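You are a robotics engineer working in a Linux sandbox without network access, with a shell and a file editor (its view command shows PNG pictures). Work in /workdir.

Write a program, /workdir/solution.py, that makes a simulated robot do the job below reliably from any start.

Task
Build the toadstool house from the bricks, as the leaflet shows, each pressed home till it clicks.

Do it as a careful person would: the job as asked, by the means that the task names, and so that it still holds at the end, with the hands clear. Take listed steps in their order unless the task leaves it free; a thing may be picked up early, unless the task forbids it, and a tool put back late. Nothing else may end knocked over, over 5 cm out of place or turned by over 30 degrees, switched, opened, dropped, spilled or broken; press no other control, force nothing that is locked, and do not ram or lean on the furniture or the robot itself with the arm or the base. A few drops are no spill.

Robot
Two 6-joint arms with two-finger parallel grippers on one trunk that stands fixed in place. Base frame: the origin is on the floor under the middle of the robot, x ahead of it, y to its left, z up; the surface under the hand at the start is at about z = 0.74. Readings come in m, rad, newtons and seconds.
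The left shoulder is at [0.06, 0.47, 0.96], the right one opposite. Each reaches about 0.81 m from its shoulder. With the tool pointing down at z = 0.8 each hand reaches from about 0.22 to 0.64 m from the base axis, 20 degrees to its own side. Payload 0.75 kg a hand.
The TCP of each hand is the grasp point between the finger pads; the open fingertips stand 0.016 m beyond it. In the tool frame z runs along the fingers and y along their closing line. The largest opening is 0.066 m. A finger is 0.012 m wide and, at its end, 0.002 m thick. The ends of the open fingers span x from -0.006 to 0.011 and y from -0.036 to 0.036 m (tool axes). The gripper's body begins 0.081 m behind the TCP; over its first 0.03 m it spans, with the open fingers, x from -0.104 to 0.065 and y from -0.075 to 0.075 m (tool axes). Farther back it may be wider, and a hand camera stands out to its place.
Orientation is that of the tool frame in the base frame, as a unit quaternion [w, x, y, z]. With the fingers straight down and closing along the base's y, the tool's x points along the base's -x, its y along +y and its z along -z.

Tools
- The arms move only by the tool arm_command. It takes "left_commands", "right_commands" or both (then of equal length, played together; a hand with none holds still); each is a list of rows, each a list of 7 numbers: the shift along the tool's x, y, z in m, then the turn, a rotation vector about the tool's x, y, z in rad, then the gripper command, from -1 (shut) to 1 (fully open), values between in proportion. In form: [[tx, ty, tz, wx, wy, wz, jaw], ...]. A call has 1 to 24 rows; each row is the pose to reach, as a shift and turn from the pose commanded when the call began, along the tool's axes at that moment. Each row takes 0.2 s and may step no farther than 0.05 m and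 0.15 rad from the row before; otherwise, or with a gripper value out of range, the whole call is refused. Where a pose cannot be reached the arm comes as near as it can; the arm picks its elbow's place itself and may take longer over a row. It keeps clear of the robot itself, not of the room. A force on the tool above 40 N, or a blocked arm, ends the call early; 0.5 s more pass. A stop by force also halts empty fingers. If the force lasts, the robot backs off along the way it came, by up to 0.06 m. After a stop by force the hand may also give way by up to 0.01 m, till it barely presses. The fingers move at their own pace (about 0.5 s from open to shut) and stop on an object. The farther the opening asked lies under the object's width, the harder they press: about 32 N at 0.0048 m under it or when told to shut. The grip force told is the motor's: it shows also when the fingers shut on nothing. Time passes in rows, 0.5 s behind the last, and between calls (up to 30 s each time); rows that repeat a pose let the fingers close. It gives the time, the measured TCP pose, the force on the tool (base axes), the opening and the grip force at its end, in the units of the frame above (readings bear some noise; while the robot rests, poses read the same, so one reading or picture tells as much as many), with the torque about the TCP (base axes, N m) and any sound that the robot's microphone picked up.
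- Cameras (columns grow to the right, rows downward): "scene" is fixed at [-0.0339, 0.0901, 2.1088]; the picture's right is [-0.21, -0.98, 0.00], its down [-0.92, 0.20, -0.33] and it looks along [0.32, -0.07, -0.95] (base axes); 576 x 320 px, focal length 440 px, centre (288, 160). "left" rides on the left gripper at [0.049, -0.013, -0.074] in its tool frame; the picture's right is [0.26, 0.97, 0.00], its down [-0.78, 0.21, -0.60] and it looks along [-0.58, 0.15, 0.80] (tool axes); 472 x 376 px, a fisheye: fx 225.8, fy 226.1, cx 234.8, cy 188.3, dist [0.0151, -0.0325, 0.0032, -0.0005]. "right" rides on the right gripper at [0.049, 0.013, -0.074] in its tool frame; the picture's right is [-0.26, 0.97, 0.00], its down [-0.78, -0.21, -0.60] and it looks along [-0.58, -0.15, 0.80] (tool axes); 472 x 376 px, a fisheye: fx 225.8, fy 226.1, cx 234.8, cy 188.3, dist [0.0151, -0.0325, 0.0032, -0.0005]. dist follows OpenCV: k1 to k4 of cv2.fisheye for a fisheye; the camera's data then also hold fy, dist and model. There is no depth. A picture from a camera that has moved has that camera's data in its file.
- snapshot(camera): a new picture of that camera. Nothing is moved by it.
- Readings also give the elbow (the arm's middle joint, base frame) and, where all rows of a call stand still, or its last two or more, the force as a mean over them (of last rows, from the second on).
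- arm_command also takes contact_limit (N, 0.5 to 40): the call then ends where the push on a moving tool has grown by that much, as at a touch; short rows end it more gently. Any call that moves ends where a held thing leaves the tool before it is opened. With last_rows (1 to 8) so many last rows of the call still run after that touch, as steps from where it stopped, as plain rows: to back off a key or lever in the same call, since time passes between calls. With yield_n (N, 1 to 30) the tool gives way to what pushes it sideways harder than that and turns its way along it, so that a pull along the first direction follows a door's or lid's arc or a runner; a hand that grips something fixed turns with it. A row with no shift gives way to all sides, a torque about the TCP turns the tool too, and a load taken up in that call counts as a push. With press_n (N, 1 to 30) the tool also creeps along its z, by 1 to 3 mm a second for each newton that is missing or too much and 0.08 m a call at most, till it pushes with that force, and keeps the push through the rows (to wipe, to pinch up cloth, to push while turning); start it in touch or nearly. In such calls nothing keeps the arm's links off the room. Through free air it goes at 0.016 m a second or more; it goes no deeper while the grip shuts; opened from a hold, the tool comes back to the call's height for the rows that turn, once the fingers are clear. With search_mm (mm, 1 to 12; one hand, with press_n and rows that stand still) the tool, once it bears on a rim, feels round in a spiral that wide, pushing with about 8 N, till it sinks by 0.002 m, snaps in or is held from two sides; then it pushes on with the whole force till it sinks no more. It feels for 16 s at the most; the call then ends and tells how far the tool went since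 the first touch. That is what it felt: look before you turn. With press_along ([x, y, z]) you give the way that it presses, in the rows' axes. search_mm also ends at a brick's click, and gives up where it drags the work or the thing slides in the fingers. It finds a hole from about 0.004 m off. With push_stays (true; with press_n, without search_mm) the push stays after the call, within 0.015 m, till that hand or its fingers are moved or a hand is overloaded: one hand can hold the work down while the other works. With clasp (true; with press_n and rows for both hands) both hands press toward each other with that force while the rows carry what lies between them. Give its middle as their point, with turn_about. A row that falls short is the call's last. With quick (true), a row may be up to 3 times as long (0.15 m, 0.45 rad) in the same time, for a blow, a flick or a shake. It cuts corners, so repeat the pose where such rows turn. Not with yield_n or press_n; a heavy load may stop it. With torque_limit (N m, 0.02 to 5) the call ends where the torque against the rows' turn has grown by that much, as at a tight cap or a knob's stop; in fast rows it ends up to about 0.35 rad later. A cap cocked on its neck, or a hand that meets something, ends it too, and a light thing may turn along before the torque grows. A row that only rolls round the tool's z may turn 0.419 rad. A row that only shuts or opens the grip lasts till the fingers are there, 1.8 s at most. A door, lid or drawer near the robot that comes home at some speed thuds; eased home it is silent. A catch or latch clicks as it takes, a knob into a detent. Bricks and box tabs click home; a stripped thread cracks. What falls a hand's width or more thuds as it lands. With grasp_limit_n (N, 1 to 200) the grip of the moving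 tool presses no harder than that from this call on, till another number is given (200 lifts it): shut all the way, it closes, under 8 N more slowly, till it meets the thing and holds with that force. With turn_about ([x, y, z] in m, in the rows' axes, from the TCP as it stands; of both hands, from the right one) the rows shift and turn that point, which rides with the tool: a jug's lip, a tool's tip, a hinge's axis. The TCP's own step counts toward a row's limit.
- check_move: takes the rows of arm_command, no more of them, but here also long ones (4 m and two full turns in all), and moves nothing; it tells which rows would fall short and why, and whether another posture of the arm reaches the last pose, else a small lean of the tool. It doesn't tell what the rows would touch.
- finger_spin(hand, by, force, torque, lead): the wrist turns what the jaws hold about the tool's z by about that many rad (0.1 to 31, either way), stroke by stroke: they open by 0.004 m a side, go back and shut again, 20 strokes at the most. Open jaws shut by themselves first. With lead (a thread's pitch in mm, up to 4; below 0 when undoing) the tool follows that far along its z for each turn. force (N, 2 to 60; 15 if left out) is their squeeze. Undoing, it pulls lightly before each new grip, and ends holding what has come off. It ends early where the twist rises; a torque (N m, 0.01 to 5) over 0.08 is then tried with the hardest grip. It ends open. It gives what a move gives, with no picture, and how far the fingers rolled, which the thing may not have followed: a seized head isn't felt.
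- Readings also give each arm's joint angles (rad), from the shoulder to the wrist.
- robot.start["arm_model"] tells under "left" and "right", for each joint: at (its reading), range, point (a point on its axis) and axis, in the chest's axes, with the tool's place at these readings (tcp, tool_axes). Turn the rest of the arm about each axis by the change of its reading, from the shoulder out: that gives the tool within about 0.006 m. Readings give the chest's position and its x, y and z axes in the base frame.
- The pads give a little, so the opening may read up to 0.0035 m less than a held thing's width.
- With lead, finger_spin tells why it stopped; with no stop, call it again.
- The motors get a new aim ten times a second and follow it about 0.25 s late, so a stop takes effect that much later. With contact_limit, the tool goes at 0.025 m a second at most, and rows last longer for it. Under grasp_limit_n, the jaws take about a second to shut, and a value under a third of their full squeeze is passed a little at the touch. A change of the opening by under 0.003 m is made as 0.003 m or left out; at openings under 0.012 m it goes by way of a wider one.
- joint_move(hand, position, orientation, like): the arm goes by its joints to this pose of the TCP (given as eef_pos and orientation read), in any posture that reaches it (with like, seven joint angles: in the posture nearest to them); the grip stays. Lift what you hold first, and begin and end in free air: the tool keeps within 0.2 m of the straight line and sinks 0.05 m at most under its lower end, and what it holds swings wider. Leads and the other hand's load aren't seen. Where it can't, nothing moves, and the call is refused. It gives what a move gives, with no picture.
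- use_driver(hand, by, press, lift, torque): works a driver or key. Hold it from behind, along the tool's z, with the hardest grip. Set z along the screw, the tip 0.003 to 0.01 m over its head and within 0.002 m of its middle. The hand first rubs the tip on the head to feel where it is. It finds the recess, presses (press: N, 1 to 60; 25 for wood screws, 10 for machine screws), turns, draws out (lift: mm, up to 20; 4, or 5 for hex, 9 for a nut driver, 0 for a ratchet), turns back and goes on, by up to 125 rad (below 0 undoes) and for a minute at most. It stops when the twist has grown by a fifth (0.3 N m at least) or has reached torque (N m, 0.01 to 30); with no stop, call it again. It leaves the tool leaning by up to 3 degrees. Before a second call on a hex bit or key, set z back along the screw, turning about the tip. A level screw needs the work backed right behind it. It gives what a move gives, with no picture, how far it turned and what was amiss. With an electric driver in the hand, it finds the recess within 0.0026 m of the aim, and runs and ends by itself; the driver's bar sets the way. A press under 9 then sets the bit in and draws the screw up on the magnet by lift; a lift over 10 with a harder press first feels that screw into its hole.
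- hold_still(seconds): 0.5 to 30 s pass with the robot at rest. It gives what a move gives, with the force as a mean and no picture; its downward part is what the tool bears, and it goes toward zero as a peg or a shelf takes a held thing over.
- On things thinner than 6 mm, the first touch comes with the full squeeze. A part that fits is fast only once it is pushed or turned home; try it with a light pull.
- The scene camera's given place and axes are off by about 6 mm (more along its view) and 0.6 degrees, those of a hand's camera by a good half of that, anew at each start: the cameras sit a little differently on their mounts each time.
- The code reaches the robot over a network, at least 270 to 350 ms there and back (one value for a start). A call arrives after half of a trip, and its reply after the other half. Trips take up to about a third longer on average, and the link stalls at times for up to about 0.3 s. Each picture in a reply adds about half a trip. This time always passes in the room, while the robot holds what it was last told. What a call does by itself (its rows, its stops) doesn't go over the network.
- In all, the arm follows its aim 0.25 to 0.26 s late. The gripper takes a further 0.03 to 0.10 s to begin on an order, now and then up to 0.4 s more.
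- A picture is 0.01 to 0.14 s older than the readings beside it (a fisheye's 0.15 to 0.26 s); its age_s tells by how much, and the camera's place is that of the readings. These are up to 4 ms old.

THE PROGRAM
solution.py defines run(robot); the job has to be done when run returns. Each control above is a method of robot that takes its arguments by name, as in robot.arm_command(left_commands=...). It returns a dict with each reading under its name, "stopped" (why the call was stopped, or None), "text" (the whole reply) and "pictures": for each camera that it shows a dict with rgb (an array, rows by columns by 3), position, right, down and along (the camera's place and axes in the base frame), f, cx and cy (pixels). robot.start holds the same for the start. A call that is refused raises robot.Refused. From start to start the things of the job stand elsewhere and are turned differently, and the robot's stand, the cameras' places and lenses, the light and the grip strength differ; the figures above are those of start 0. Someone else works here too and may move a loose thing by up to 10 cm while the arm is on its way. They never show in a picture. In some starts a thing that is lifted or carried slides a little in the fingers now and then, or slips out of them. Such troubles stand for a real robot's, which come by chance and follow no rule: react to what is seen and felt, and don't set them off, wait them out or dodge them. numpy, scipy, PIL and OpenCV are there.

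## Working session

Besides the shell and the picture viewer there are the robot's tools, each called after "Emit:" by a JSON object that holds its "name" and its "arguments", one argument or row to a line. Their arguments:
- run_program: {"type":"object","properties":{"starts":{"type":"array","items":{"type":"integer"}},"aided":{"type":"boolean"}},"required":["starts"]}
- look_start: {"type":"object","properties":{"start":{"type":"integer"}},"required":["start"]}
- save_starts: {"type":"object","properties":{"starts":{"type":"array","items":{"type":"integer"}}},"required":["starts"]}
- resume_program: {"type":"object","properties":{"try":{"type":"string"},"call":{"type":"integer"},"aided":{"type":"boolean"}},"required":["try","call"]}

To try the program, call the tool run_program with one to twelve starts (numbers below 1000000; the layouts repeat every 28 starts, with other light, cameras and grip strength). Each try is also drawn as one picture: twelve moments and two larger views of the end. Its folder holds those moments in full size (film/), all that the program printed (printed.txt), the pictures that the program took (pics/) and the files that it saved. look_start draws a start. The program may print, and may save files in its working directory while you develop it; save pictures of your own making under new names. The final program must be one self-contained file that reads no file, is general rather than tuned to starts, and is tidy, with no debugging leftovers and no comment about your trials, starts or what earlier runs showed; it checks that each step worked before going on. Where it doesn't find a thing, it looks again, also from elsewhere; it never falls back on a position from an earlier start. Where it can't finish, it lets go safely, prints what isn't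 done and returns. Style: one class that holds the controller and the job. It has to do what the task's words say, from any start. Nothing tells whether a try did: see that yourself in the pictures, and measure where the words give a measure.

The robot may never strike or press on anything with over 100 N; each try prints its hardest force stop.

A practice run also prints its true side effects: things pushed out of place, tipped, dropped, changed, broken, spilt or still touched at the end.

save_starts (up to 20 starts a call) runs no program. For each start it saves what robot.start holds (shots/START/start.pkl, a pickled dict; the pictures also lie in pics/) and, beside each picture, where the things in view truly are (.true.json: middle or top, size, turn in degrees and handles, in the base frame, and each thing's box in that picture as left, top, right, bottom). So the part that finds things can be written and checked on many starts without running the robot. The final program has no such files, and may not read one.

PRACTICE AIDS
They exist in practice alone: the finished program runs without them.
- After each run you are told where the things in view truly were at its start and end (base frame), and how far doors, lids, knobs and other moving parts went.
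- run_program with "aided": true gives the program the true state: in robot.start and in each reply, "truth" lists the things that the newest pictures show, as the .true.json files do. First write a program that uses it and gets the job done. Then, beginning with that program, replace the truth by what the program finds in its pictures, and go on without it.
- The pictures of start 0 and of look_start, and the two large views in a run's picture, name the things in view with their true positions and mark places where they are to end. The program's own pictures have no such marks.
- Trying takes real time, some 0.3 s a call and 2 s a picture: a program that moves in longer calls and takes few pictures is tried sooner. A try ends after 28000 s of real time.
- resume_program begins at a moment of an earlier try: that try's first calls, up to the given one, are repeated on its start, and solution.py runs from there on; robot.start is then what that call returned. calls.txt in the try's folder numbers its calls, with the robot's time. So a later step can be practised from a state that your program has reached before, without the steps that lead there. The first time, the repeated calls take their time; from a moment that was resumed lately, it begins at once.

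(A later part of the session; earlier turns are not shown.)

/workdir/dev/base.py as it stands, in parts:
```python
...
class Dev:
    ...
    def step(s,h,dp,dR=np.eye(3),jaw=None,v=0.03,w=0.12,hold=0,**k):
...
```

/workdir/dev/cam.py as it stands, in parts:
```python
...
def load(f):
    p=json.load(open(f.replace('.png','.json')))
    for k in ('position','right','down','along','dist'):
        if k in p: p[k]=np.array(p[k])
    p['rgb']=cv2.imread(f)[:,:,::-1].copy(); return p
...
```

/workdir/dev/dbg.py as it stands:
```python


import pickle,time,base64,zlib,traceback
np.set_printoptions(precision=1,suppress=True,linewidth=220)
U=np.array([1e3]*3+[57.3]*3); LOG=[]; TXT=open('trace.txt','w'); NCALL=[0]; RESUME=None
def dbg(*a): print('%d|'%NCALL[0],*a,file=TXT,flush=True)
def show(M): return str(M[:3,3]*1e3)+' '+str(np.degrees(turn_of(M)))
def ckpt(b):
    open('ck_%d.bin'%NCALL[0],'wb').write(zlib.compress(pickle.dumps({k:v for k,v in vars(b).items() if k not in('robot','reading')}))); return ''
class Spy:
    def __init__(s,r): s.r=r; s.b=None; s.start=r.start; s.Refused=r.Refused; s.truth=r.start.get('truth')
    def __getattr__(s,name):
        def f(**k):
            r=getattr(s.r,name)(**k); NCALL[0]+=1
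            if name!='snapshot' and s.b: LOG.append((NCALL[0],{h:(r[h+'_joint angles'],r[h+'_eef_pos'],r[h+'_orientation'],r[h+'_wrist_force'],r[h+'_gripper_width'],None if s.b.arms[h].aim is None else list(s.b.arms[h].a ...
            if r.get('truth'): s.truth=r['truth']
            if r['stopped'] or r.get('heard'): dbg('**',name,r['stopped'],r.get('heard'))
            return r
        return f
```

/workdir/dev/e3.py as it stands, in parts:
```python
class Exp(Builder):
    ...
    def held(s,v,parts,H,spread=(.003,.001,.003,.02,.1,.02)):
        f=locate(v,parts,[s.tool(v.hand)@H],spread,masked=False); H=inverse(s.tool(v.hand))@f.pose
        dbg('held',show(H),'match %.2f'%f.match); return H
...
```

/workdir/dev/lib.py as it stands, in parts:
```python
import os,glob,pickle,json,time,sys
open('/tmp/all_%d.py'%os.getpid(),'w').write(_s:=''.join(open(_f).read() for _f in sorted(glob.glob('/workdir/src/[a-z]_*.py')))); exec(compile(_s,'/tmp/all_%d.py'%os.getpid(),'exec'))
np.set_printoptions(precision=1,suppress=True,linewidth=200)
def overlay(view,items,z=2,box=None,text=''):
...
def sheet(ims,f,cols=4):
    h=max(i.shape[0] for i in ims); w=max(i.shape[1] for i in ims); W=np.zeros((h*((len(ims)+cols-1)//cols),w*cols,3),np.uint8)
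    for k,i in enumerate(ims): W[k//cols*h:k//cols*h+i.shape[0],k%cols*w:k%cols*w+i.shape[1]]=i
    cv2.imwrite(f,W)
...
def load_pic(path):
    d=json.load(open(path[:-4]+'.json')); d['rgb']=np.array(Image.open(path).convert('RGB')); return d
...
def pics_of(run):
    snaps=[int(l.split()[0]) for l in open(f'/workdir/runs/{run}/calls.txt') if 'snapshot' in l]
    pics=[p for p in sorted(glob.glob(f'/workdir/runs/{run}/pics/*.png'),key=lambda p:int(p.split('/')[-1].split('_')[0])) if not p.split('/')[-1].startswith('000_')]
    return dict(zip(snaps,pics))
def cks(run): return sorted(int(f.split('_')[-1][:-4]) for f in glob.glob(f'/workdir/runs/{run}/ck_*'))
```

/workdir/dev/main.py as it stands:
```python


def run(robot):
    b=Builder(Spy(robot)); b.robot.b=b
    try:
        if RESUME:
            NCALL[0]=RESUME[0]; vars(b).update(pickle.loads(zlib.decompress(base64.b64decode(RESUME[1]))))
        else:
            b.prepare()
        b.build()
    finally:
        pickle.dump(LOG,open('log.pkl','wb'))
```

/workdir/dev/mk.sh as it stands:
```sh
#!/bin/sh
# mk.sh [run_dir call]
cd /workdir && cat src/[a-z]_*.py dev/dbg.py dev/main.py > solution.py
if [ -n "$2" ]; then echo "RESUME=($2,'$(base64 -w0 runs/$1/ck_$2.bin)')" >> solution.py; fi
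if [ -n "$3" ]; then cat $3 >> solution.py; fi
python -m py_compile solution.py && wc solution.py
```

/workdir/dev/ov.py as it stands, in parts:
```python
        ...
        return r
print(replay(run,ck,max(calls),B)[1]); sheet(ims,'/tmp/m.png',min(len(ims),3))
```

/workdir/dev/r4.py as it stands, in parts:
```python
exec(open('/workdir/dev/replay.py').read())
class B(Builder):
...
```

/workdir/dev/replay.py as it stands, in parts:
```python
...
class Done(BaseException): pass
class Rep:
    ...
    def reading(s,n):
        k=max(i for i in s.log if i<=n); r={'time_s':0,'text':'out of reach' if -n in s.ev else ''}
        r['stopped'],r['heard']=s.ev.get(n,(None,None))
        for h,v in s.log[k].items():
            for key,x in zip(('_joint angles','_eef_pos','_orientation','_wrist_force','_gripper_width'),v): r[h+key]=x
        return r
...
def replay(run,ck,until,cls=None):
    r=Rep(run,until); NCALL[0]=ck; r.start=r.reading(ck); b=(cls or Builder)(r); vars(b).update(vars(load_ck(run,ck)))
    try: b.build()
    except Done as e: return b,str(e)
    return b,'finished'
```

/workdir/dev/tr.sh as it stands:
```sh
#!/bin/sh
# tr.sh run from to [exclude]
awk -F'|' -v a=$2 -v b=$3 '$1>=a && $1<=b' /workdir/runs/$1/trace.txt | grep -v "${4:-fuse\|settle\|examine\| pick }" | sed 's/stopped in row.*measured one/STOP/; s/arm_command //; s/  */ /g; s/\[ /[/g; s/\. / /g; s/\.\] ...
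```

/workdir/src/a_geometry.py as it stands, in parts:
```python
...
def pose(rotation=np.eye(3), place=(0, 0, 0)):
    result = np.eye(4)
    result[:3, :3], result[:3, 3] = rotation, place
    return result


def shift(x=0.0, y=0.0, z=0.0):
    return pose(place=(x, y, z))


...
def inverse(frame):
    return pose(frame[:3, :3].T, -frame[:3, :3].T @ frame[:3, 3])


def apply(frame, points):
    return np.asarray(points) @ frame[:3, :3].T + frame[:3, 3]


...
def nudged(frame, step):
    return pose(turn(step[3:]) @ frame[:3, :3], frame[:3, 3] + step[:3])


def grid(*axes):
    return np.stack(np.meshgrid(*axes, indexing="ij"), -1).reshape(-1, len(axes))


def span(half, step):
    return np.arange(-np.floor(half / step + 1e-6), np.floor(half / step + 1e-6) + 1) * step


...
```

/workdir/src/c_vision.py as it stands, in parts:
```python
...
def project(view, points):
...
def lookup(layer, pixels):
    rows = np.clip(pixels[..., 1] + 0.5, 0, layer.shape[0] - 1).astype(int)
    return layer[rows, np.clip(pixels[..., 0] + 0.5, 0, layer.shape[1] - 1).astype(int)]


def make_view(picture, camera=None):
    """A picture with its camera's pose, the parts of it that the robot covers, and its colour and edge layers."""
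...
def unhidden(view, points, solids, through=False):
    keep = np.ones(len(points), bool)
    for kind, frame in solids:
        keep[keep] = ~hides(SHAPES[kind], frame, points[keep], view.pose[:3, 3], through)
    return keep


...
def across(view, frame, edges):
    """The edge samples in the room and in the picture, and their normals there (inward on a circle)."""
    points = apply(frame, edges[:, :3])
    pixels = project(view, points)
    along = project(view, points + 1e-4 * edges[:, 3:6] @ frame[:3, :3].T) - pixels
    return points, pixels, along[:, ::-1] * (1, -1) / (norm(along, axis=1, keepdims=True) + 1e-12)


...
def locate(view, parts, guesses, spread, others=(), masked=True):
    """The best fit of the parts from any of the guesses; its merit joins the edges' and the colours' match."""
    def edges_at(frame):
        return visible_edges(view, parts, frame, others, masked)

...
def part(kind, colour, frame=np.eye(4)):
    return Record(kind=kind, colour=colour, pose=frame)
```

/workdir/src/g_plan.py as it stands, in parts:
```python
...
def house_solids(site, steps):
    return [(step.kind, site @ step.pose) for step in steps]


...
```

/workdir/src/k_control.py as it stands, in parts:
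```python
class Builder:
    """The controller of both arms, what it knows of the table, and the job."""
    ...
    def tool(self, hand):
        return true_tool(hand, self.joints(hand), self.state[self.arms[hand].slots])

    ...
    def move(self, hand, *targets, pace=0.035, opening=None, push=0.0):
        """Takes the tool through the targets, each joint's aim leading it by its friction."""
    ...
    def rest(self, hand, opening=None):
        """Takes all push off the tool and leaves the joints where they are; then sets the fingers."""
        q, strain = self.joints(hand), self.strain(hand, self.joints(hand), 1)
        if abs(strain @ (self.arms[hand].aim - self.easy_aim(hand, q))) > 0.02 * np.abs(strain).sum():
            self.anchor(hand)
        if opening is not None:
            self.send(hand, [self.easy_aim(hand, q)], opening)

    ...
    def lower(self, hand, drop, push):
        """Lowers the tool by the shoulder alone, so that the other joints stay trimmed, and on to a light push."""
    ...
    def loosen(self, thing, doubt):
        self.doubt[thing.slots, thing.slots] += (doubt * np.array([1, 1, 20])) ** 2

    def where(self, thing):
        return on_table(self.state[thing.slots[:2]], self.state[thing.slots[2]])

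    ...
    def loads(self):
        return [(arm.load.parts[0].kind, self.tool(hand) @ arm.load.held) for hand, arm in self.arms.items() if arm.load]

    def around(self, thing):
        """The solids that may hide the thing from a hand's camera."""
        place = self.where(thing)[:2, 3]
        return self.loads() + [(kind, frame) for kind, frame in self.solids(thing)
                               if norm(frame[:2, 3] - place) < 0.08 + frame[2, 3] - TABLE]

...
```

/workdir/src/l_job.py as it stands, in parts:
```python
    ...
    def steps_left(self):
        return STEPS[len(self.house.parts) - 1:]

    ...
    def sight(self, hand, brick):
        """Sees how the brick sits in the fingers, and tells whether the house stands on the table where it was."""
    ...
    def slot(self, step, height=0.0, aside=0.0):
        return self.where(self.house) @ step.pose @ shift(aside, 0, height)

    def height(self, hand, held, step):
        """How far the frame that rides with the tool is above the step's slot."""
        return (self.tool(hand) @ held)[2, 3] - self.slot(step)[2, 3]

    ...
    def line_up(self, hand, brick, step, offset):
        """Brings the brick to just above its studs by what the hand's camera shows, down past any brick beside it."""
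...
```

```bash
cd /workdir; export OMP_NUM_THREADS=1 OPENBLAS_NUM_THREADS=1
cat > /tmp/x1.py <<'E'

class Stop(Exception): pass
def fit_on(self, hand, step, lined_up=False):
    brick=self.arms[hand].load
    for x,y in grid([0,0.0009,-0.0009,0.0018,-0.0018],[0,0.0007,-0.0007,0.0014,-0.0014]):
        self.line_up(hand,brick,step,np.array([x,y,0]))
        self.loosen(self.house,0.001)
        self.lower(hand,self.height(hand,brick.held,step)-0.0035,7)
        g1=gap(inverse(self.slot(step))@self.tool(hand)@brick.held,np.eye(4))*U*10
        self.sight(hand,brick)
        g2=gap(inverse(self.slot(step))@self.tool(hand)@brick.held,np.eye(4))*U*10
        dbg('GRID',x*1e3,y*1e3,g1.round().astype(int),g2.round().astype(int),self.reading[hand+'_wrist_force'][2])
        self.rest(hand)
        self.move(hand, shift(z=0.0085 - self.height(hand, brick.held, step)) @ self.tool(hand), pace=0.006)
        self.sight(hand,brick)
    raise SystemExit
Builder.fit_on=fit_on
_run=run
def run(robot):
    try: _run(robot)
    except SystemExit: pass
E
dev/mk.sh 033_start51 544 /tmp/x1.py
```

```text
  1879  12109 278532 solution.py
```

Emit:
{"name": "resume_program", "arguments": {
  "try": "033_start51",
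  "call": 544
}}

```text
start 51: the program ran to its end; ended at 1616 s after 447 calls; force stops 0; side effects: toadstool is still touched; picture: runs/034_start51/film.png
truly, at the start (base frame, m): green base plate middle [0.505, -0.055, 0.745], turned 10.0 degrees; white two-by-two brick middle [0.299, 0.144, 0.752], turned 13.0 degrees; white two-by-two brick middle [0.331, -0.116, 0.752], turned 66.0 degrees; yellow two-by-two brick middle [0.351, 0.089, 0.752], turned -98.0 degrees; yellow two-by-two brick middle [0.309, 0.217, 0.752], turned 14.0 degrees; white two-by-six arch brick middle [0.402, -0.323, 0.752], turned -46.0 degrees; red two-by-four brick middle [0.343, 0.434, 0.752], turned -87.0 degrees; red two-by-four brick middle [0.564, 0.179, 0.752], turned 84.0 degrees; white two-by-two brick middle [0.39, -0.09, 0.752], turned 72.0 degrees; red two-by-two brick middle [0.507, 0.397, 0.752], turned 62.0 degrees; red two-by-two sloped brick middle [0.461, 0.139, 0.752], turned 163.0 degrees; red two-by-two sloped brick middle [0.277, 0.034, 0.752], turned 106.0 degrees; red two-by-two brick middle [0.572, 0.271, 0.752], turned 144.0 degrees; red two-by-two sloped brick middle [0.547, -0.195, 0.752], turned 31.0 degrees; white two-by-two sloped brick middle [0.464, 0.533, 0.752], turned 63.0 degrees; red two-by-four building plate middle [0.473, 0.33, 0.745], turned -165.0 degrees
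truly, at the end (base frame, m): green base plate middle [0.382, 0.187, 0.745], turned 96.0 degrees; yellow two-by-two brick middle [0.395, 0.22, 0.777], turned 6.0 degrees; white two-by-six arch brick middle [0.398, 0.188, 0.796], turned 96.0 degrees; red two-by-four brick middle [0.395, 0.22, 0.816], turned -84.0 degrees; red two-by-two sloped brick middle [0.394, 0.236, 0.835], turned 96.0 degrees; red two-by-two sloped brick middle [0.395, 0.22, 0.854], turned 96.0 degrees; red two-by-four building plate middle [0.393, 0.19, 0.875], turned 96.0 degrees; orange round brick middle [0.285, 0.32, 0.752], turned 167.0 degrees; blue round brick middle [0.475, 0.263, 0.752], turned 158.0 degrees; leaflet middle [0.793, 0.199, 0.873], turned -101.0 degrees
With 14 of 17 bricks built in: the house isn't where it was
```

```bash
cd /workdir; ls runs | tail -1; grep "GRID\|\*\*" runs/034_start51/trace.txt
```

```text
034_start51
561| GRID 0.0 0.0 [ 0 10 33 -3  1 -3] [ 4 13 33 -3  1 -3] 9.2
569| GRID 0.0 0.7 [-9  6 30 -6  6 -4] [ 4 11 31 -6  6 -2] 8.2
576| GRID 0.0 -0.7 [  1 -13  31 -16   8  -4] [  4  13  31 -14   8   0] 11.4
731| GRID 0.0 0.0 [-2 -4 44 -6  4 -2] [-1 -2 44 -7  4 -2] 8.6
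738| GRID 0.0 0.7 [ 3 12 44 -8  4 -1] [ 1  5 44 -7  4 -3] 7.4
749| GRID 0.0 -0.7 [  4  -3  45 -12   7  -2] [  4  -4  45 -12   7  -3] 7.1
763| GRID 0.0 1.4 [ 0 12 31 12  0  4] [ 4 23 32  9  0  2] 7.9
772| GRID 0.0 -1.4 [ -3 -20  31  -7   4  -1] [ 2 29 30 -5  4  3] 8.8
783| GRID 0.9 0.0 [  1 -10  24 -15   9   4] [  1  19  25 -13   9   5] 5.9
796| GRID 0.9 0.7 [ 2  5 10 -4  3  2] [ 8 14 18 -4  2  3] 6.7
802| GRID 0.9 -0.7 [  5  -8  14 -12   5   4] [  5  15  18 -10   4   5] 6.1
812| GRID 0.9 1.4 [ 6 15 10 -1  2  2] [ 5 16 18 -2  1  3] 7.9
822| GRID 0.9 -1.4 [  6 -16  14 -14   6   0] [  3  17  18 -11   6   5] 5.6
838| GRID -0.9 0.0 [-7 -2 33  5  3  1] [-6  8 35  2  3 -1] 10.6
849| GRID -0.9 0.7 [-12   6  36  -2   8  -1] [-14   6  38  -3   8   0] 7.2
859| GRID -0.9 -0.7 [-10  -2  38  -9  12   0] [-11  -1  39 -10  12   1] 8.7
873| GRID -0.9 1.4 [-7 17 40 16  1 -2] [-5 27 42 14  1 -6] 8.3
883| GRID -0.9 -1.4 [-12 -18  40  -2   3   4] [-12  -6  40  -6   3   3] 8.8
897| GRID 1.8 0.0 [21 -4 40 -6 -2  3] [17 -4 39 -8 -2  3] 8.5
913| GRID 1.8 0.7 [17  3 39 -7  1  6] [14  1 38 -8  1  5] 5.7
928| GRID 1.8 -0.7 [ 19  -4  37 -13   2   0] [ 18 -10  37 -13   2  -2] 7.4
941| GRID 1.8 1.4 [17 20 40 12 -3 -1] [15 24 39 10 -3 -4] 10.0
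949| GRID 1.8 -1.4 [ 23 -15  36  -3   0   0] [ 19 -28  33  -1   0   2] 9.1
956| GRID -1.8 0.0 [-18   2  35   6  15  -3] [-19  10  37   4  15  -6] 7.2
966| GRID -1.8 0.7 [-21  11  37  -1  12  -3] [-23  11  34  -2  12  -3] 7.4
971| GRID -1.8 -0.7 [-19  -7  32 -14  -2   1] [-19  -4  34 -16  -2   2] 5.4
981| GRID -1.8 1.4 [-20  14  35   9   8  -2] [-20  26  34   6   8  -3] 7.7
989| GRID -1.8 -1.4 [-19 -11  38  -4  10   4] [-18  -3  39  -7  10   3] 8.5
```

```bash
cd /workdir; export OMP_NUM_THREADS=1 OPENBLAS_NUM_THREADS=1
head -3 runs/034_start51/calls.txt; grep -c snapshot runs/034_start51/calls.txt; ls runs/034_start51/pics/*.png | wc -l; ls runs/034_start51/pics/*.png | head -5; W=140 dev/tr.sh 034_start51 570 600 'settle'; W=140 dev/tr.sh 034_start51 796 803 'settle'
```

```text
1 0.9 s joint_move
2 2.8 s arm_command
3 3.1 s snapshot
249
141
runs/034_start51/pics/1001_left.png
runs/034_start51/pics/1006_left.png
runs/034_start51/pics/1009_left.png
runs/034_start51/pics/1014_left.png
runs/034_start51/pics/1017_left.png
572| held [-0 -0 -0 0 -0 -0] match 0.77 0.78 0.78 tilted by [-0.1 -0.1 -0.1 -0.3 0.3 0 ]
572| fuse green base [-1.3 1 0.8 0.2 0.3 0 ] chi 8.9 match 0.80 col 0.93 n 1061
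576| held [-0 0 0 0 -0 0] match 0.76 0.75 0.76 tilted by [-0.1 -0.2 -0.3 -0.5 0.5 -0.1]
576| fuse green base [-1.6 3.2 -0.3 0.6 0.4 -0.4] chi 26.9 match 0.80 col 0.93 n 1076
576| GRID 0.0 -0.7 [1 -13 31 -16 8 -4] [4 13 31 -14 8 0] 11.4
579| held [-0 -0 -0 0 -0 -0] match 0.71 0.71 0.70 tilted by [-0.1 0 0 -0 0.4 0 ]
579| fuse green base [-0.5 0.9 3.2 0.4 0.4 0 ] chi 35.9 match 0.78 col 0.93 n 1090
582| held [-0 -0 0 0 -0 -0] match 0.72 0.72 0.73 tilted by [-0.1 0 0 -0 0.4 0 ]
582| fuse green base [-0.5 -1.8 24.6 -1.2 0.4 0 ] chi 710.8 match 0.78 col 0.93 n 1088
582| MISHAP the house isn't where it was 
584| fuse green base [4.6 3.3 2.7 0.1 -0.6 0.1] chi 17.9 match 0.49 col 0.48 n 1255
588| fuse orange round [-1.5 -1.6 -0.2 -1.1 0.7 -0.2] chi 1.9 match 0.74 col 1.00 n 126
588| examine green [270.3 455.9] [('base', 19, 0.5, 0.62)]
588| fuse green base [-0 -0 3.1 1.5 -0.6 0 ] chi 48.4 match 0.50 col 0.62 n 1093
590| examine red [303.2 553.3] [('slope', 11, 0.27, 0.47), ('2x2', -21, 0.22, 0.41), ('2x4', -77, 0.22, 0.41), ('flat', -95, 0.16, 0.36)]
592| examine red [360.5 534.9] [('2x4', -6, 0.32, 0.59), ('2x2', -11, 0.24, 0.26), ('slope', -14, 0.14, 0.36), ('flat', -63, 0.23, 0.51)]
594| fuse orange round [-0.5 -0.9 -0.7 -0.5 0.2 0.4] chi 0.3 match 0.68 col 1.00 n 127
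594| examine red [369.4 473.7] [('2x4', 6, 0.34, 0.67), ('2x2', 1, 0.27, 0.32), ('slope', -5, 0.26, 0.32), ('flat', -47, 0.26, 0.6)]
596| fuse orange round [-0.1 0 -0.4 -0.4 0.8 -0.4] chi 0.2 match 0.76 col 0.99 n 127
596| examine red [374.2 409.8] [('2x4', 3, 0.34, 0.67), ('slope', -5, 0.28, 0.32), ('2x2', -31, 0.26, 0.32), ('flat', -48, 0.27, 0.59)]
598| fuse orange round [-7.4 -7.4 -1.3 -0.1 0.1 -8.6] chi 145.0 match 0.72 col 0.91 n 126
598| examine red [381.7 346.1] [('slope', 13, 0.39, 0.35), ('2x4', 0, 0.34, 0.67), ('2x2', -15, 0.34, 0.35), ('flat', -49, 0.25, 0.6)]
600| fuse blue round [0.8 -0.2 -1.7 -0.2 -0.2 0.1] chi 0.1 match 0.65 col 0.96 n 128
600| examine red [387.6 281.1] [('slope', 14, 0.39, 0.35), ('2x4', 0, 0.34, 0.67), ('2x2', -11, 0.35, 0.35), ('flat', -44, 0.26, 0.6)]
796| held [-0 -0 0 -0 -0 -0] match 0.74 0.73 0.74 tilted by [0 -0.1 -0.1 -0.6 -0.1 -0 ]
796| fuse green base [-1.1 0.8 -2.7 0.4 0.1 0 ] chi 13.4 match 0.76 col 0.96 n 1001
796| GRID 0.9 0.7 [2 5 10 -4 3 2] [8 14 18 -4 2 3] 6.7
798| held [-0 -0 -0 -0 -0 -0] match 0.74 0.72 0.75 tilted by [0 -0.1 -0.1 -0.6 -0.1 -0.1]
798| fuse green base [-1.2 1.1 2 0.4 0.3 0.1] chi 13.1 match 0.76 col 0.96 n 1000
802| held [0 0 0 0 -0 0] match 0.73 0.74 0.76 tilted by [0.1 -0.1 -0.2 -0.8 -0.1 -0.2]
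802| fuse green base [-3.1 -0.2 -2 0.1 0.6 -0 ] chi 18.7 match 0.78 col 0.95 n 990
802| GRID 0.9 -0.7 [5 -8 14 -12 5 4] [5 15 18 -10 4 5] 6.1
```

```bash
cd /workdir; export OMP_NUM_THREADS=1 OPENBLAS_NUM_THREADS=1
sed -i 's/return dict(zip(snaps,pics))/return dict(zip(snaps[-len(pics):],pics))/' dev/lib.py
cp runs/033_start51/ck_544.bin runs/034_start51/; python - <<'E'
import pickle
a=pickle.load(open('/workdir/runs/033_start51/log.pkl','rb')); b=pickle.load(open('/workdir/runs/034_start51/log.pkl','rb'))
if b[0][0]>544: pickle.dump([x for x in a if x[0]<=544]+b,open('/workdir/runs/034_start51/log.pkl','wb'))
E
cat > /tmp/ov2.py <<'E'
exec(open('/workdir/dev/replay.py').read())
exec(open('/tmp/x1.py').read().split('_run=run')[0])
run,ck=sys.argv[1],int(sys.argv[2]); calls=[int(c) for c in sys.argv[3:]]; ims=[]; Z=int(os.environ.get('Z',5)); BOX=eval(os.environ.get('BOX','(160,10,330,240)')); keep={}
class B(Builder):
    def track(s,view,thing):
        r=super().track(view,thing)
        if thing is s.house and s.arms['left'].load:
            a=s.arms['left']; keep[NCALL[0]]=(view.lens,view.pose,s.where(thing),s.tool('left')@a.load.held,s.tool('left'))
        if NCALL[0] in calls and thing is s.house:
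            it=[(thing.parts,s.where(thing),s.around(thing))]
            for h,a in s.arms.items():
                if a.load: it.append((a.load.parts,s.tool(h)@a.load.held,(),False))
            ims.append(overlay(view,it,Z,BOX,str(NCALL[0])))
        return r
print(replay(run,ck,max(calls),B)[1]); sheet(ims,'/tmp/m.png',min(len(ims),3)); pickle.dump(keep,open('/tmp/keep.pkl','wb'))
E
python /tmp/ov2.py 034_start51 544 802 822
```

```text
With 14 of 17 bricks built in: the house isn't where it was
end
```

View /tmp/m.png

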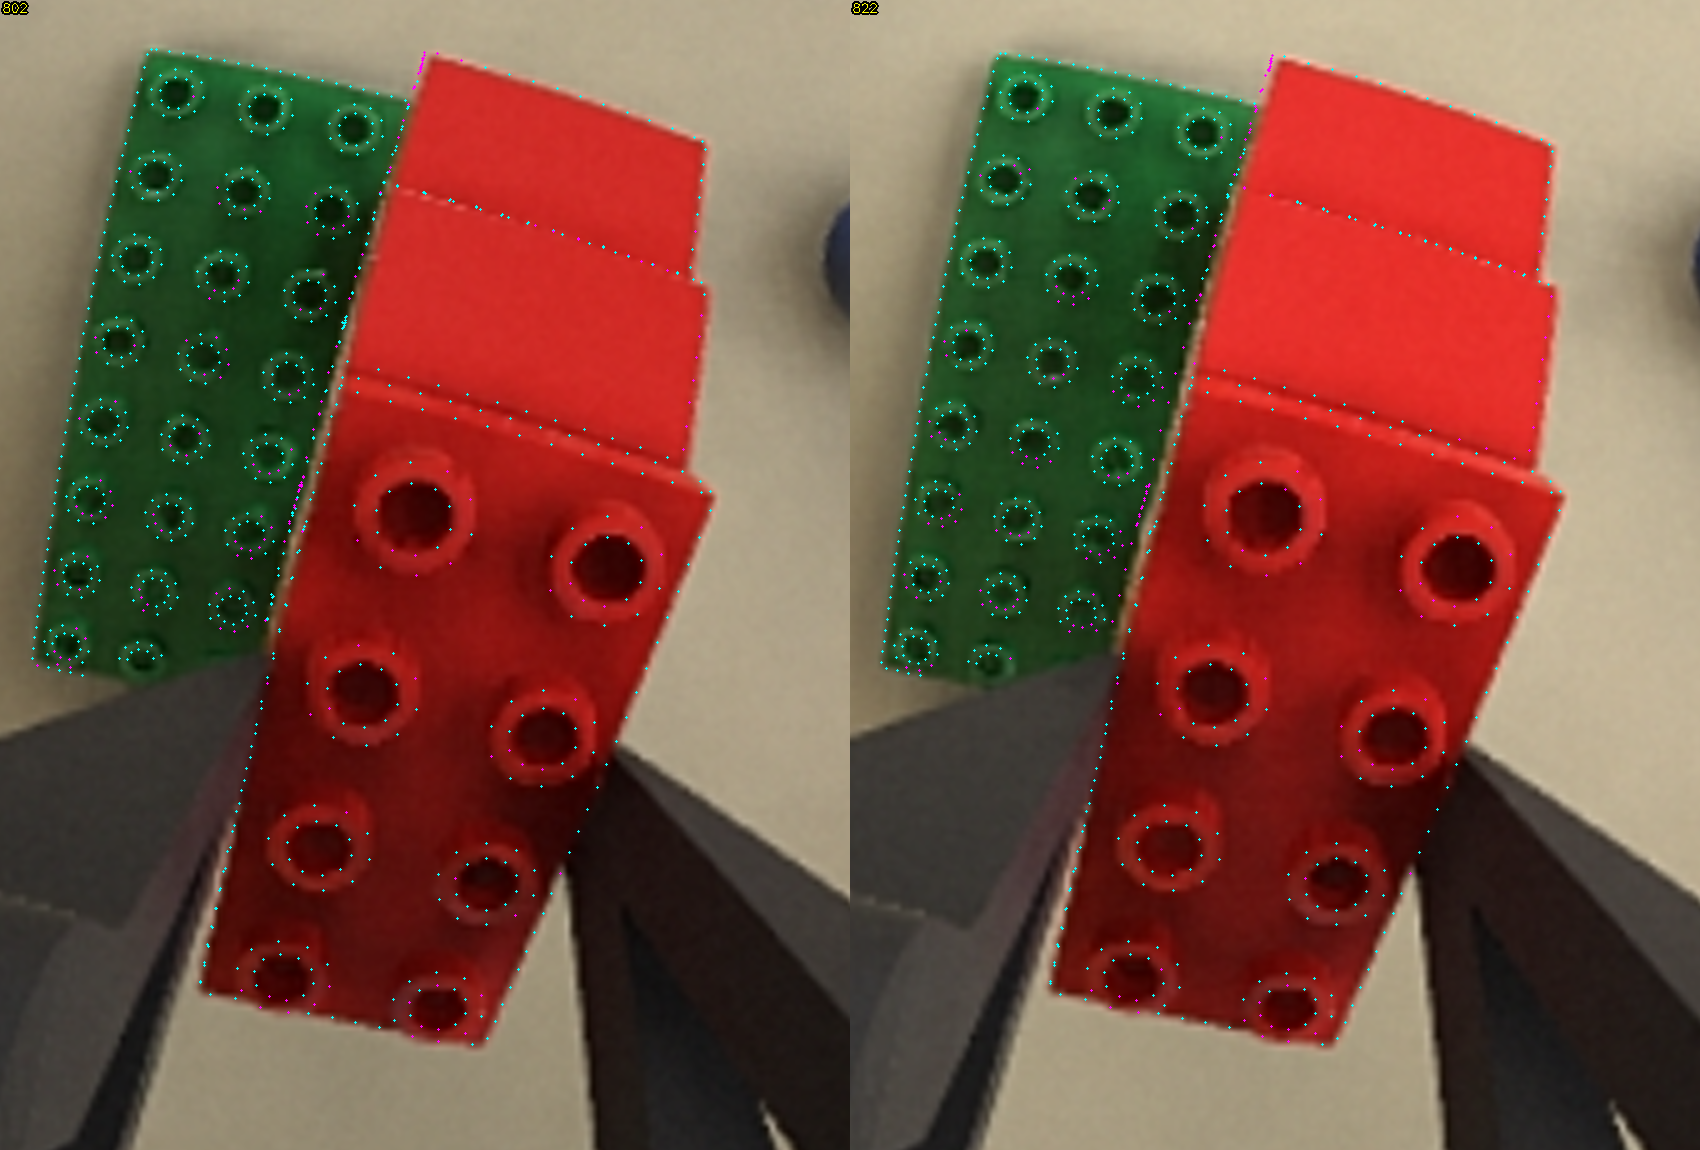

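```bash
cd /workdir; export OMP_NUM_THREADS=1 OPENBLAS_NUM_THREADS=1
cat > /tmp/alt.py <<'E'
MODE=[0]
def edge_on(shape, frame, eye):
    eye=apply(inverse(frame),eye); flat=shape.edges[:,:2]
    out=np.sign(flat)*eye[:2]-shape.half
    return ((np.abs(flat)>shape.half-1e-4)&(out>-LO[0])&(out<LO[1]*norm(eye))).any(1)
LO=[0.002,0.07]
def visible_edges(view, parts, frame, others, masked=True):
    def sel(p):
        sh=SHAPES[p.kind]
        return sh.edges[~edge_on(sh,frame@p.pose,view.pose[:3,3])] if MODE[0]>(0 if len(parts)>1 else 1) else sh.edges
    edges = np.vstack([np.c_[apply(p.pose, e[:, :3]), e[:, 3:6] @ p.pose[:3, :3].T, e[:, 6]] for p in parts for e in [sel(p)]])
    if masked:
        edges = edges[lookup(view.clear, project(view, apply(frame, edges[:, :3])))]
    return edges[unhidden(view, apply(frame, edges[:, :3]), [(p.kind, frame @ p.pose) for p in parts] + list(others))]
RES={}
class B(Builder):
    def sight(s,hand,brick):
        n=NCALL[0]; step=s.steps_left()[0]; out=[]; arm=s.arms[hand]
        save=(s.state.copy(),s.doubt.copy(),brick.held.copy(),brick.sighted,arm.seen_at)
        for m in (1,2,0):
            MODE[0]=m; NCALL[0]=n; s.state,s.doubt,brick.held,brick.sighted,arm.seen_at=save[0].copy(),save[1].copy(),save[2].copy(),save[3],save[4]
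            if m and not WANT(n+1): continue
            r=super().sight(hand,brick)
            out.append(gap(inverse(s.slot(step))@s.tool(hand)@brick.held,np.eye(4))*U)
        if len(out)==3: RES[n+1]=(len(s.house.parts),out)
        return r
E
cat > /tmp/ov3.py <<'E'
exec(open('/workdir/dev/replay.py').read())
exec(open('/tmp/x1.py').read().split('_run=run')[0]); exec(open('/tmp/alt.py').read())
WANT=lambda n:n in (555,557,561,569,576,731,738,749,763,772,783,796,802,812,822)
print(replay('034_start51',544,823,B)[1])
for n,(k,o) in RES.items(): print(n,*[x[[0,1,2,5]] for x in o])
E
python /tmp/ov3.py
```

```text
With 14 of 17 bricks built in: the house isn't where it was
end
555 [-0.8  0.6 30.5 -0.1] [-0.9  0.5 30.7 -0.1] [-0.8  1.5 30.8  0. ]
557 [ 0.1  0.3  6.3 -0.2] [ 0.1  0.3  6.3 -0.2] [ 0.1  1.3  6.7 -0.4]
561 [ 0.4  0.8  2.9 -0.1] [ 0.4  0.8  2.9 -0.1] [ 0.4  1.3  3.3 -0.3]
569 [ 0.4  0.8  2.8 -0.1] [ 0.4  0.8  2.8 -0.1] [ 0.4  1.1  3.1 -0.2]
576 [0.4 1.5 2.7 0. ] [0.4 1.5 2.7 0. ] [0.4 1.3 3.1 0. ]
731 [-0.1 -1.2  3.8 -0. ] [-0.1 -1.2  3.8 -0. ] [-0.1 -0.2  4.4 -0.2]
738 [-0.2  0.   3.8 -0. ] [-0.2  0.   3.8 -0. ] [ 0.1  0.5  4.4 -0.3]
749 [ 0.4 -0.9  4.  -0.1] [ 0.4 -0.9  4.  -0.1] [ 0.4 -0.4  4.5 -0.3]
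763 [-0.1  1.   2.8  0.6] [-0.1  1.   2.8  0.6] [0.4 2.3 3.2 0.2]
772 [0.1 2.9 2.2 0.6] [0.1 2.9 2.2 0.6] [0.2 2.9 3.  0.3]
783 [0.  2.3 1.9 0.5] [0.  2.3 1.9 0.5] [0.1 1.9 2.5 0.5]
796 [0.8 1.1 1.6 0.5] [0.8 1.1 1.6 0.5] [0.8 1.4 1.8 0.3]
802 [0.5 1.6 1.4 0.5] [0.5 1.6 1.4 0.5] [0.5 1.5 1.8 0.5]
812 [0.2 1.1 1.3 0.4] [0.2 1.1 1.3 0.4] [0.5 1.6 1.8 0.3]
822 [0.4 1.8 1.4 0.4] [0.4 1.8 1.4 0.4] [0.3 1.7 1.8 0.5]
```

```bash
cd /workdir; export OMP_NUM_THREADS=1 OPENBLAS_NUM_THREADS=1
cat > /tmp/ov4.py <<'E'
exec(open('/workdir/dev/replay.py').read())
keep=pickle.load(open('/tmp/keep.pkl','rb')); step=STEPS[14]; parts=[BASE]+STEPS[:14]
for n in (555,557,796,802,812,822):
    pic,cam,H,held,tool=keep[n]; v=make_view(pic,cam); oth=[('flat',held)]; S=H@step.pose
    rel=lambda F:gap(inverse(S)@F,np.eye(4))*U
    print(n,'eye',apply(inverse(S),cam[:3,3])*1e3,'held',rel(held))
    f=locate(v,[BASE],[H],[0.01]*3+[0.06]*3,oth+house_solids(H,parts[1:])); print('   base only',rel(f.pose@step.pose),'%.2f'%f.match, 'foot',gap(inverse(H)@f.pose,np.eye(4))*U)
    f=locate(v,parts,[H],[0.01]*3+[0.06]*3,oth); print('   whole    ',rel(f.pose@step.pose),'%.2f'%f.match)
    f=locate(v,[part('flat','red')],[held],[0.003]*3+[0.1]*3,masked=False); print('   flat free',rel(f.pose),'%.2f'%f.match)
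E
python /tmp/ov4.py
```

```text
555 eye [-51.1 -16.1 125.9] held [-0.8  1.5 30.8 -0.3  0.   0. ]
   base only [-1.3 -0.9  0.2  0.6 -0.6  0.3] 0.73 foot [-0.   0.4  0.1  0.6 -0.6  0.3]
   whole     [-0.1 -0.1 -0.3  0.1 -0.1 -0. ] 0.77
   flat free [-0.7  1.5 30.7 -0.4 -0.3 -0.1] 0.69
557 eye [-50.3 -16.5 101.8] held [ 0.1  1.3  6.7 -0.   0.1 -0.4]
   base only [-1.2 -1.2  0.9  0.7 -0.6 -0. ] 0.78 foot [-0.1  0.3  0.7  0.7 -0.6 -0. ]
   whole     [ 0.  -0.3  0.4  0.2  0.  -0. ] 0.72
   flat free [ 0.1  1.2  6.8 -0.1 -0.  -0.3] 0.76
796 eye [-48.3 -15.9  97.6] held [ 0.8  1.4  1.8 -0.4  0.2  0.3]
   base only [-0.9 -0.4 -1.7  0.2 -0.3  0.2] 0.71 foot [-0.1 -0.  -1.7  0.2 -0.3  0.2]
   whole     [ 0.4  0.  -2.  -0.1  0.3  0.1] 0.76
   flat free [ 0.8  1.4  1.8 -0.4 -0.4  0.2] 0.75
802 eye [-48.1 -14.8  97.9] held [ 0.5  1.5  1.8 -1.   0.4  0.5]
   base only [-0.5 -0.1 -1.5 -0.1 -0.2  0.3] 0.72 foot [-0.1 -0.3 -1.4 -0.1 -0.2  0.3]
   whole     [ 0.2  0.5 -1.8 -0.4  0.1  0.1] 0.78
   flat free [ 0.7  1.5  1.6 -1.2 -0.4  0.3] 0.76
812 eye [-48.7 -16.   97.5] held [ 0.5  1.6  1.8 -0.2  0.1  0.3]
   base only [-0.8  0.2 -1.6 -0.1 -0.4  0.2] 0.72 foot [ 0.1  0.1 -1.6 -0.1 -0.4  0.2]
   whole     [ 0.2 -0.1 -1.8  0.   0.   0. ] 0.72
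   flat free [ 0.6  1.6  1.8 -0.3 -0.4  0.2] 0.76
822 eye [-47.9 -14.5  98.2] held [ 0.3  1.7  1.8 -1.1  0.6  0.5]
   base only [-0.8 -0.  -1.3 -0.2 -0.4  0.3] 0.71 foot [ 0.1 -0.4 -1.2 -0.2 -0.4  0.3]
   whole     [ 0.   0.6 -1.7 -0.6 -0.   0.1] 0.76
   flat free [ 0.4  1.7  1.7 -1.1 -0.   0.3] 0.78
```

```bash
cd /workdir; export OMP_NUM_THREADS=1 OPENBLAS_NUM_THREADS=1
sed -i "s#glob.glob('/workdir/src/\[a-z\]_\*.py')#glob.glob(os.environ.get('SRC','/workdir/src')+'/[a-z]_*.py')#" dev/lib.py; mkdir -p /tmp/ds
cat > dev/dump.py <<'E'
"""dumps the state before each sighting, step by step from the checkpoints"""
exec(open('/workdir/dev/replay.py').read())
class B(Builder):
    def sight(s,hand,brick):
        OUT.append(dict(call=NCALL[0]+1,hand=hand,pic=s.robot.pics.get(NCALL[0]+1),vars=pickle.dumps({k:v for k,v in vars(s).items() if k not in('robot','ground','spread')})))
        r=super().sight(hand,brick)
        OUT[-1]['rel']=gap(inverse(s.slot(s.steps_left()[0]))@s.tool(hand)@brick.held,np.eye(4)); OUT[-1]['ok']=r
        return r
    def scene(s): raise Done('survey')
for run in sys.argv[1:]:
    OUT=[]; c=cks(run); res=[]
    for a,b in zip(c[1:],c[2:]):
        try: res.append(replay(run,a,b-1,B)[1][:3])
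        except Exception as e: res.append('ERR')
    pickle.dump(OUT,open(f'/tmp/ds/{run}.pkl','wb')); print(run,len(OUT),''.join(r[0] for r in res),flush=True)
E
(SRC=/workdir/bak/src_033 python dev/dump.py $(cd runs; ls -d 033_*) ; SRC=/workdir/bak/src_031 python dev/dump.py $(cd runs; ls -d 031_* | head -6)) > /tmp/a.txt 2>&1 &
(SRC=/workdir/bak/src_032 python dev/dump.py $(cd runs; ls -d 032_*) ; SRC=/workdir/bak/src_031 python dev/dump.py $(cd runs; ls -d 031_* | tail -6)) > /tmp/b.txt 2>&1 &
sleep 570; grep _start /tmp/a.txt /tmp/b.txt; cat dev/tries.py
```

```text
/tmp/a.txt:033_start33 38 eeeeeeeeeeeeeeee
/tmp/a.txt:033_start38 42 eeeeeeeeeeeeeeee
/tmp/a.txt:033_start41 34 eeeeeeeeeeeeeeee
/tmp/a.txt:033_start43 36 seeeeeeeeeeeeeee
/tmp/a.txt:033_start44 35 eseeeeeeeeeeeeee
/tmp/a.txt:033_start48 37 eeeeeeeeeeeeseee
/tmp/a.txt:033_start50 35 sseeeeeeeeeeeeee
/tmp/a.txt:033_start51 47 eeeeeeeeeeeses
/tmp/a.txt:033_start52 7 eees
/tmp/a.txt:033_start53 39 eeeeeeeeeeeeeeee
/tmp/a.txt:033_start55 40 eeeeeeeeeeeeeeee
/tmp/a.txt:033_start56 41 eeeeeeeeeeeeeeee
/tmp/a.txt:031_start1 36 eeeeeeeeeeeeeeee
/tmp/b.txt:032_start28 39 eeeeeeeeeeeeeeee
/tmp/b.txt:032_start30 34 eeeseeeeeeeeeeee
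/tmp/b.txt:032_start31 34 eeeeeseeeeeeeeee
/tmp/b.txt:032_start34 33 eeeeeeeeeeeeeeee
/tmp/b.txt:032_start36 32 eeeseeeeeseeeeee
/tmp/b.txt:032_start39 36 eeeeeeeeeseeeeee
/tmp/b.txt:032_start41 35 eeeeeeeeeeeeeeee
/tmp/b.txt:032_start45 35 eeeeeeeeeeeeeeee
/tmp/b.txt:032_start47 35 eeeeeeeeeeeeeeee
/tmp/b.txt:032_start48 32 eeeeeeeeeeees
/tmp/b.txt:032_start52 32 eeeeeeeeeeeeeeee
/tmp/b.txt:032_start54 43 eeeeeeeeeeeeeeee
/tmp/b.txt:031_start35 35 eeeeeeeeeeeeeees
/tmp/b.txt:031_start37 43 eeeeeeeeeeeeeeee
import sys,re,glob,numpy as np
def nums(s): return [np.array(m.replace(',',' ').split(),float) for m in re.findall(r'\[([-\d\., e]+)\]',s)]
rows=[]
for f in sorted(sum((glob.glob(f'runs/{p}*/trace.txt') for p in sys.argv[2:]),[])):
    n=0;cur=None;thumb=False;step='';last=None;att=0
    for l in open(f):
        w=l.split()
        if len(w)<2: continue
        if w[1]=='STEP': step=' '.join(w[2:5]); n=0; att=0
        if w[1]=='FINAL': step='final'
        if w[1]=='held': n=0
        if w[1]=='THUMB': thumb=True
        if w[1]=='settle': n+=1; last=nums(l)
        if w[1]=='TRY':
            cur=dict(run=f.split('/')[1],call=int(w[0][:-1]),step=step,att=att,thumb=thumb,n=n,last=last,e=nums(l)[0]/10,F=[np.linalg.norm(nums(l)[1]).round().astype(int).item()],z=[round(float(nums(l)[0][2])/10,1)],click=None,stop=False); rows.append(cur); thumb=False; att+=1; n=0
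        if w[1]=='press' and cur: cur['z'].append(round(float(nums(l)[0][2])/10,1)); cur['F'].append(int(round(np.linalg.norm(nums(l)[1]))))
        if w[1]=='**' and cur and int(w[0][:-1])-cur['call']<=len(cur['z'])+1:
            if 'click' in l and cur['click'] is None: cur['click']=int(w[0][:-1])-cur['call']
            if 'stopped' in l: cur['stop']=True
np.set_printoptions(precision=1,suppress=True)
for r in rows:
    if r['step']!='final' and (sys.argv[1]=='all' or (sys.argv[1]=='bad' and (r['click'] is None or r['stop']))): print(r['run'][9:],r['call'],r['step'],'T' if r['thumb'] else r['att'],'n',r['n'],r['last'][0][:2],'->',r['e'][[0,1,3,4,5]],r['F'],r['z'],r['click'],'STOP'*r['stop'])
R=[r for r in rows if not r['thumb']]
d=np.array([np.hypot(*r['e'][:2]) for r in R]); ok=np.array([r['click'] is not None for r in R])
print([(b,int(m.sum()),int(ok[m].sum())) for a,b in zip([0,.3,.5,.7,.9,1.2,1.6],[.3,.5,.7,.9,1.2,1.6,9]) for m in [(d>=a)&(d<b)]])
print('first try ok',np.mean([r['click'] is not None for r in R if r['att']==0]).round(2),'settles',np.bincount([r['n'] for r in R]),'stops',sum(r['stop'] for r in R),'thumbs',sum(r['thumb'] and r['step']!='final' for r in rows),'thumb clicks',sum(r['thumb'] and r['click'] is not None for r in rows))
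if sys.argv[1]=='force':
    for run in sorted({r['run'] for r in R}): print(run[9:],' '.join('%s:%s'%(r['step'].split()[0],('T' if r['thumb'] else '')+str(r['F'][min(r['click'],len(r['F'])-1)])+'/%d'%r['click']) for r in rows if r['run']==run and r['click'] is not None))
if sys.argv[1]=='late':
    print(' | '.join('%s:%s %s'%(r['run'][9:],r['step'].split()[0],str(r['z'][:r['click']+1]).replace(', ',' ')) for r in R if r['click'] is not None and r['click']>=2 and r['z'][1]>1.2))
    print('first',np.percentile([r['z'][0] for r in R if r['click'] is not None],[0,5,25,50,75,95,100]),'at click',np.percentile([r['z'][min(r['click'],len(r['z'])-1)] for r in R if r['click'] is not None],[0,5,25,50,75,95,98,100]))
```

```bash
cd /workdir; export OMP_NUM_THREADS=1 OPENBLAS_NUM_THREADS=1
cat > dev/ev.py <<'E'
"""ev.py variant... : landing offsets that a variant of the sighting would have predicted, against the outcome"""
exec(open('/workdir/dev/replay.py').read())
exec(open('/workdir/dev/variants.py').read())
def tries(run):
    out=[];thumb=False;cur=None
    for l in open(f'/workdir/runs/{run}/trace.txt'):
        w=l.split()
        if len(w)<2: continue
        if w[1]=='THUMB': thumb=True
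        if w[1] in('TRY','press'):
            e=np.array(re.findall(r'\[([-\d\., e]+)\]',l)[0].split(),float)/10
            if w[1]=='TRY':
                cur=dict(call=int(w[0][:-1]),e=e,z=[],click=False)
                if not thumb: out.append(cur)
                thumb=False
            cur['z'].append(e[2])
        if w[1]=='**' and cur and 'click' in l and int(w[0][:-1])-cur['call']<=len(cur['z'])+1: cur['click']=True
    return out
class Fake:
    def snapshot(s,camera): return {'pictures':{camera:load_pic(s.pic)}}
def evaluate(run):
    D=[d for d in pickle.load(open(f'/tmp/ds/{run}.pkl','rb')) if 'rel' in d]; T=tries(run); rows=[]; prev=0
    for t in T:
        ds=[d for d in D if prev<d['call']<t['call']][-2:]; prev=t['call']; carry=None
        if not ds or t['call']-ds[-1]['call']>14: continue
        for d in ds:
            b=Builder.__new__(Builder); vars(b).update(pickle.loads(d['vars'])); b.robot=Fake(); b.robot.pic=d['pic']; arm=b.arms[d['hand']]
            if carry and len(carry[0])==len(b.state): b.state,b.doubt,arm.load.held,arm.load.sighted=carry
            try: b.sight(d['hand'],arm.load)
            except RuntimeError: pass
            carry=(b.state,b.doubt,arm.load.held,arm.load.sighted)
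        step=b.steps_left()[0]; rel=gap(inverse(b.slot(step))@b.tool(d['hand'])@arm.load.held,np.eye(4))
        rows.append((run,t['call'],len(b.house.parts),t['e']+(rel-d['rel'])*U,t['click'],t['z'],d['hand'],float(np.sign((inverse(b.slot(step))@b.tool(d['hand']))[1,1])),float(np.sign((inverse(b.slot(step))@b.tool(d['hand']))[0,0]))))
    return rows
if __name__=='__main__':
  for name in sys.argv[1:]:
    use(name); t0=time.time(); R=sum((evaluate(f.split('/')[-1][:-4]) for f in sorted(glob.glob('/tmp/ds/0*.pkl'))),[])
    pickle.dump(R,open(f'/tmp/ds/res_{name}.pkl','wb')); print(name,len(R),round(time.time()-t0),flush=True)
E
cat > dev/variants.py <<'E'
OPT=set()
def use(name): OPT.clear(); OPT.update(name.split('+'))
def search(*a,**k): return []
def stud_off(*a): return False
def edge_on(shape, frame, eye):
    eye=apply(inverse(frame),eye); flat=shape.edges[:,:2]
    out=np.sign(flat)*eye[:2]-shape.half
    return ((np.abs(flat)>shape.half-1e-4)&(out>-0.002)&(out<0.07*norm(eye))).any(1)
def visible_edges(view, parts, frame, others, masked=True):
    def sel(p):
        sh=SHAPES[p.kind]
        return sh.edges[~edge_on(sh,frame@p.pose,view.pose[:3,3])] if 'drop' in OPT and len(parts)>1 else sh.edges
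    edges = np.vstack([np.c_[apply(p.pose, e[:, :3]), e[:, 3:6] @ p.pose[:3, :3].T, e[:, 6], np.full(len(e),COLOURS.index(p.colour))] for p in parts for e in [sel(p)]])
    if masked:
        edges = edges[lookup(view.clear, project(view, apply(frame, edges[:, :3])))]
    return edges[unhidden(view, apply(frame, edges[:, :3]), [(p.kind, frame @ p.pose) for p in parts] + list(others))]
HUEDIR=np.array([[np.cos(np.radians(h)),np.sin(np.radians(h))] for h,_ in HUES.values()]+[[0,0]])
def edge_offsets(view, pixels, normals, roles, reach, colours=None):
    steps = span(reach + 0.5, 0.5)
    at = (pixels[:, None] + steps[:, None] * normals[:, None]).astype(np.float32)
    profile = cv2.remap(view.image, at[..., 0], at[..., 1], cv2.INTER_LINEAR, borderMode=cv2.BORDER_REPLICATE)
    slope, steps = profile[:, 2:] - profile[:, :-2], steps[1:-1]
    signed = slope.sum(2) / np.sqrt(3) * np.where(roles == HOLE, -1, 1)[:, None]
    power = np.where(roles[:, None] == EDGE, norm(slope, axis=2), signed.clip(0))
    left, middle, right = power[:, :-2], power[:, 1:-1], power[:, 2:]
    merit = ((middle >= left) & (middle > right)) * np.sqrt(middle) * np.exp(-0.72 * (steps[1:-1] / reach) ** 2)
    if 'gate' in OPT and colours is not None:
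        logs=np.log(profile[:,2:-2]/view.table+0.06); ch=logs[...,[0,2]]-logs[...,1:2]
        own=(ch*HUEDIR[colours][:,None]).sum(2)
        merit*=np.where(((colours==5)|(roles!=EDGE))[:,None],1,own>0.12)
    best = (np.arange(len(pixels)), merit.argmax(1))
    left, middle, right = left[best], middle[best], right[best]
    offsets = steps[1:-1][best[1]] + 0.25 * (left - right) / np.minimum(left - 2 * middle + right, -1e-6)
    return offsets.clip(-reach, reach), (merit[best] > 0) * middle ** 2 / (middle ** 2 + 8.0 ** 2)
from scipy.spatial import cKDTree
def fit_edges(view, edges_at, frame, spread, reaches=(4, 3, 2, 2, 1.5)):
    start, edges = frame, None
    axes = np.kron(np.eye(2), start[:3, :3])
    prior = axes @ np.diag(np.asarray(spread, float) ** -2) @ axes.T
    for index, reach in enumerate(reaches):
        edges = edges_at(frame) if index % 2 == 0 else edges
        if len(edges) < 12:
            return Record(pose=start, match=0.0, count=0, information=np.zeros((6, 6)))
        points, pixels, normals = across(view, frame, edges)
        offsets, trust = edge_offsets(view, pixels, normals, edges[:, 6], reach, edges[:,7].astype(int))
        rates = np.stack([((project(view, points + 1e-5 * d) - pixels) * normals).sum(1) * 1e5 for d in np.eye(3)], 1)
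        rates = np.c_[rates, np.cross(points - frame[:3, 3], rates)]
        share=1
        if 'dens' in OPT: share=np.minimum(1,3/cKDTree(pixels).query_ball_point(pixels,4,return_length=True))
        if 'swell' in OPT:
            cols=[(edges[:,6]==STUD)*1.0,(edges[:,6]==HOLE)*1.0]
            rates=np.c_[rates,np.transpose(cols)]
        pr=np.eye(rates.shape[1])*4; pr[:6,:6]=prior; pull=np.zeros(rates.shape[1]); pull[:6]=prior @ gap(frame, start)
        step = np.zeros(rates.shape[1]); scale=max(0.25*reach,0.7) if 'soft' in OPT else 0.25*reach
        for power in (1, 1, 2, 2):
            weights = share*trust / (1 + ((offsets - rates @ step) / scale) ** 2) ** power
            information = rates.T @ (rates * weights[:, None])
            step = np.linalg.solve(information + pr, rates.T @ (weights * offsets) - pull)
        frame = nudged(frame, step[:6])
    if len(step)>6: information=information[:6,:6]-information[:6,6:]@np.linalg.solve(information[6:,6:]+pr[6:,6:],information[6:,:6])
    match = float(np.mean(trust * (np.abs(offsets - rates @ step) < 0.8)))
    return Record(pose=frame, match=match, count=len(edges), information=information)
E
cat > dev/es.py <<'E'
import sys,pickle,glob,numpy as np
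from scipy.optimize import minimize
np.set_printoptions(precision=2,suppress=True,linewidth=200)
for f in sys.argv[1:] or [g.split('res_')[1][:-4] for g in sorted(glob.glob('/tmp/ds/res_*'))]:
    R=pickle.load(open(f'/tmp/ds/res_{f}.pkl','rb')); out=[]
    for lo,hi in((2,7),(8,11),(12,15),(2,15)):
        S=[r for r in R if lo<=r[2]<=hi and not(r[0]=='033_start51' and r[2]==15)]
        E=np.array([r[3][:2]*(r[8],r[7]*(1 if r[6]=='left' else -1)) for r in S]); ok=np.array([r[4] or min(r[5][:3])<3.0 for r in S])
        def nll(p):
            d=np.hypot(*(E-p[2:]).T); P=0.01+0.98/(1+np.exp((d-p[0])/abs(p[1]))); return -np.log(np.where(ok,P,1-P)).sum()
        m=minimize(nll,[1,0.3,0,0],method='Nelder-Mead'); m0=minimize(lambda p:nll(np.r_[p,0,0]),[1,0.3],method='Nelder-Mead')
        out.append('n%d f%d %.1f/%.1f %s'%(len(S),(~ok).sum(),m0.fun,m.fun,m.x))
    print(f.ljust(16),' | '.join(out),'51:',np.mean([r[3][:2] for r in R if r[0]=='033_start51' and r[2]==15],0))
E
grep -c _start /tmp/a.txt /tmp/b.txt; pgrep -f dump.py
```

```text
/tmp/a.txt:18
/tmp/b.txt:18
```

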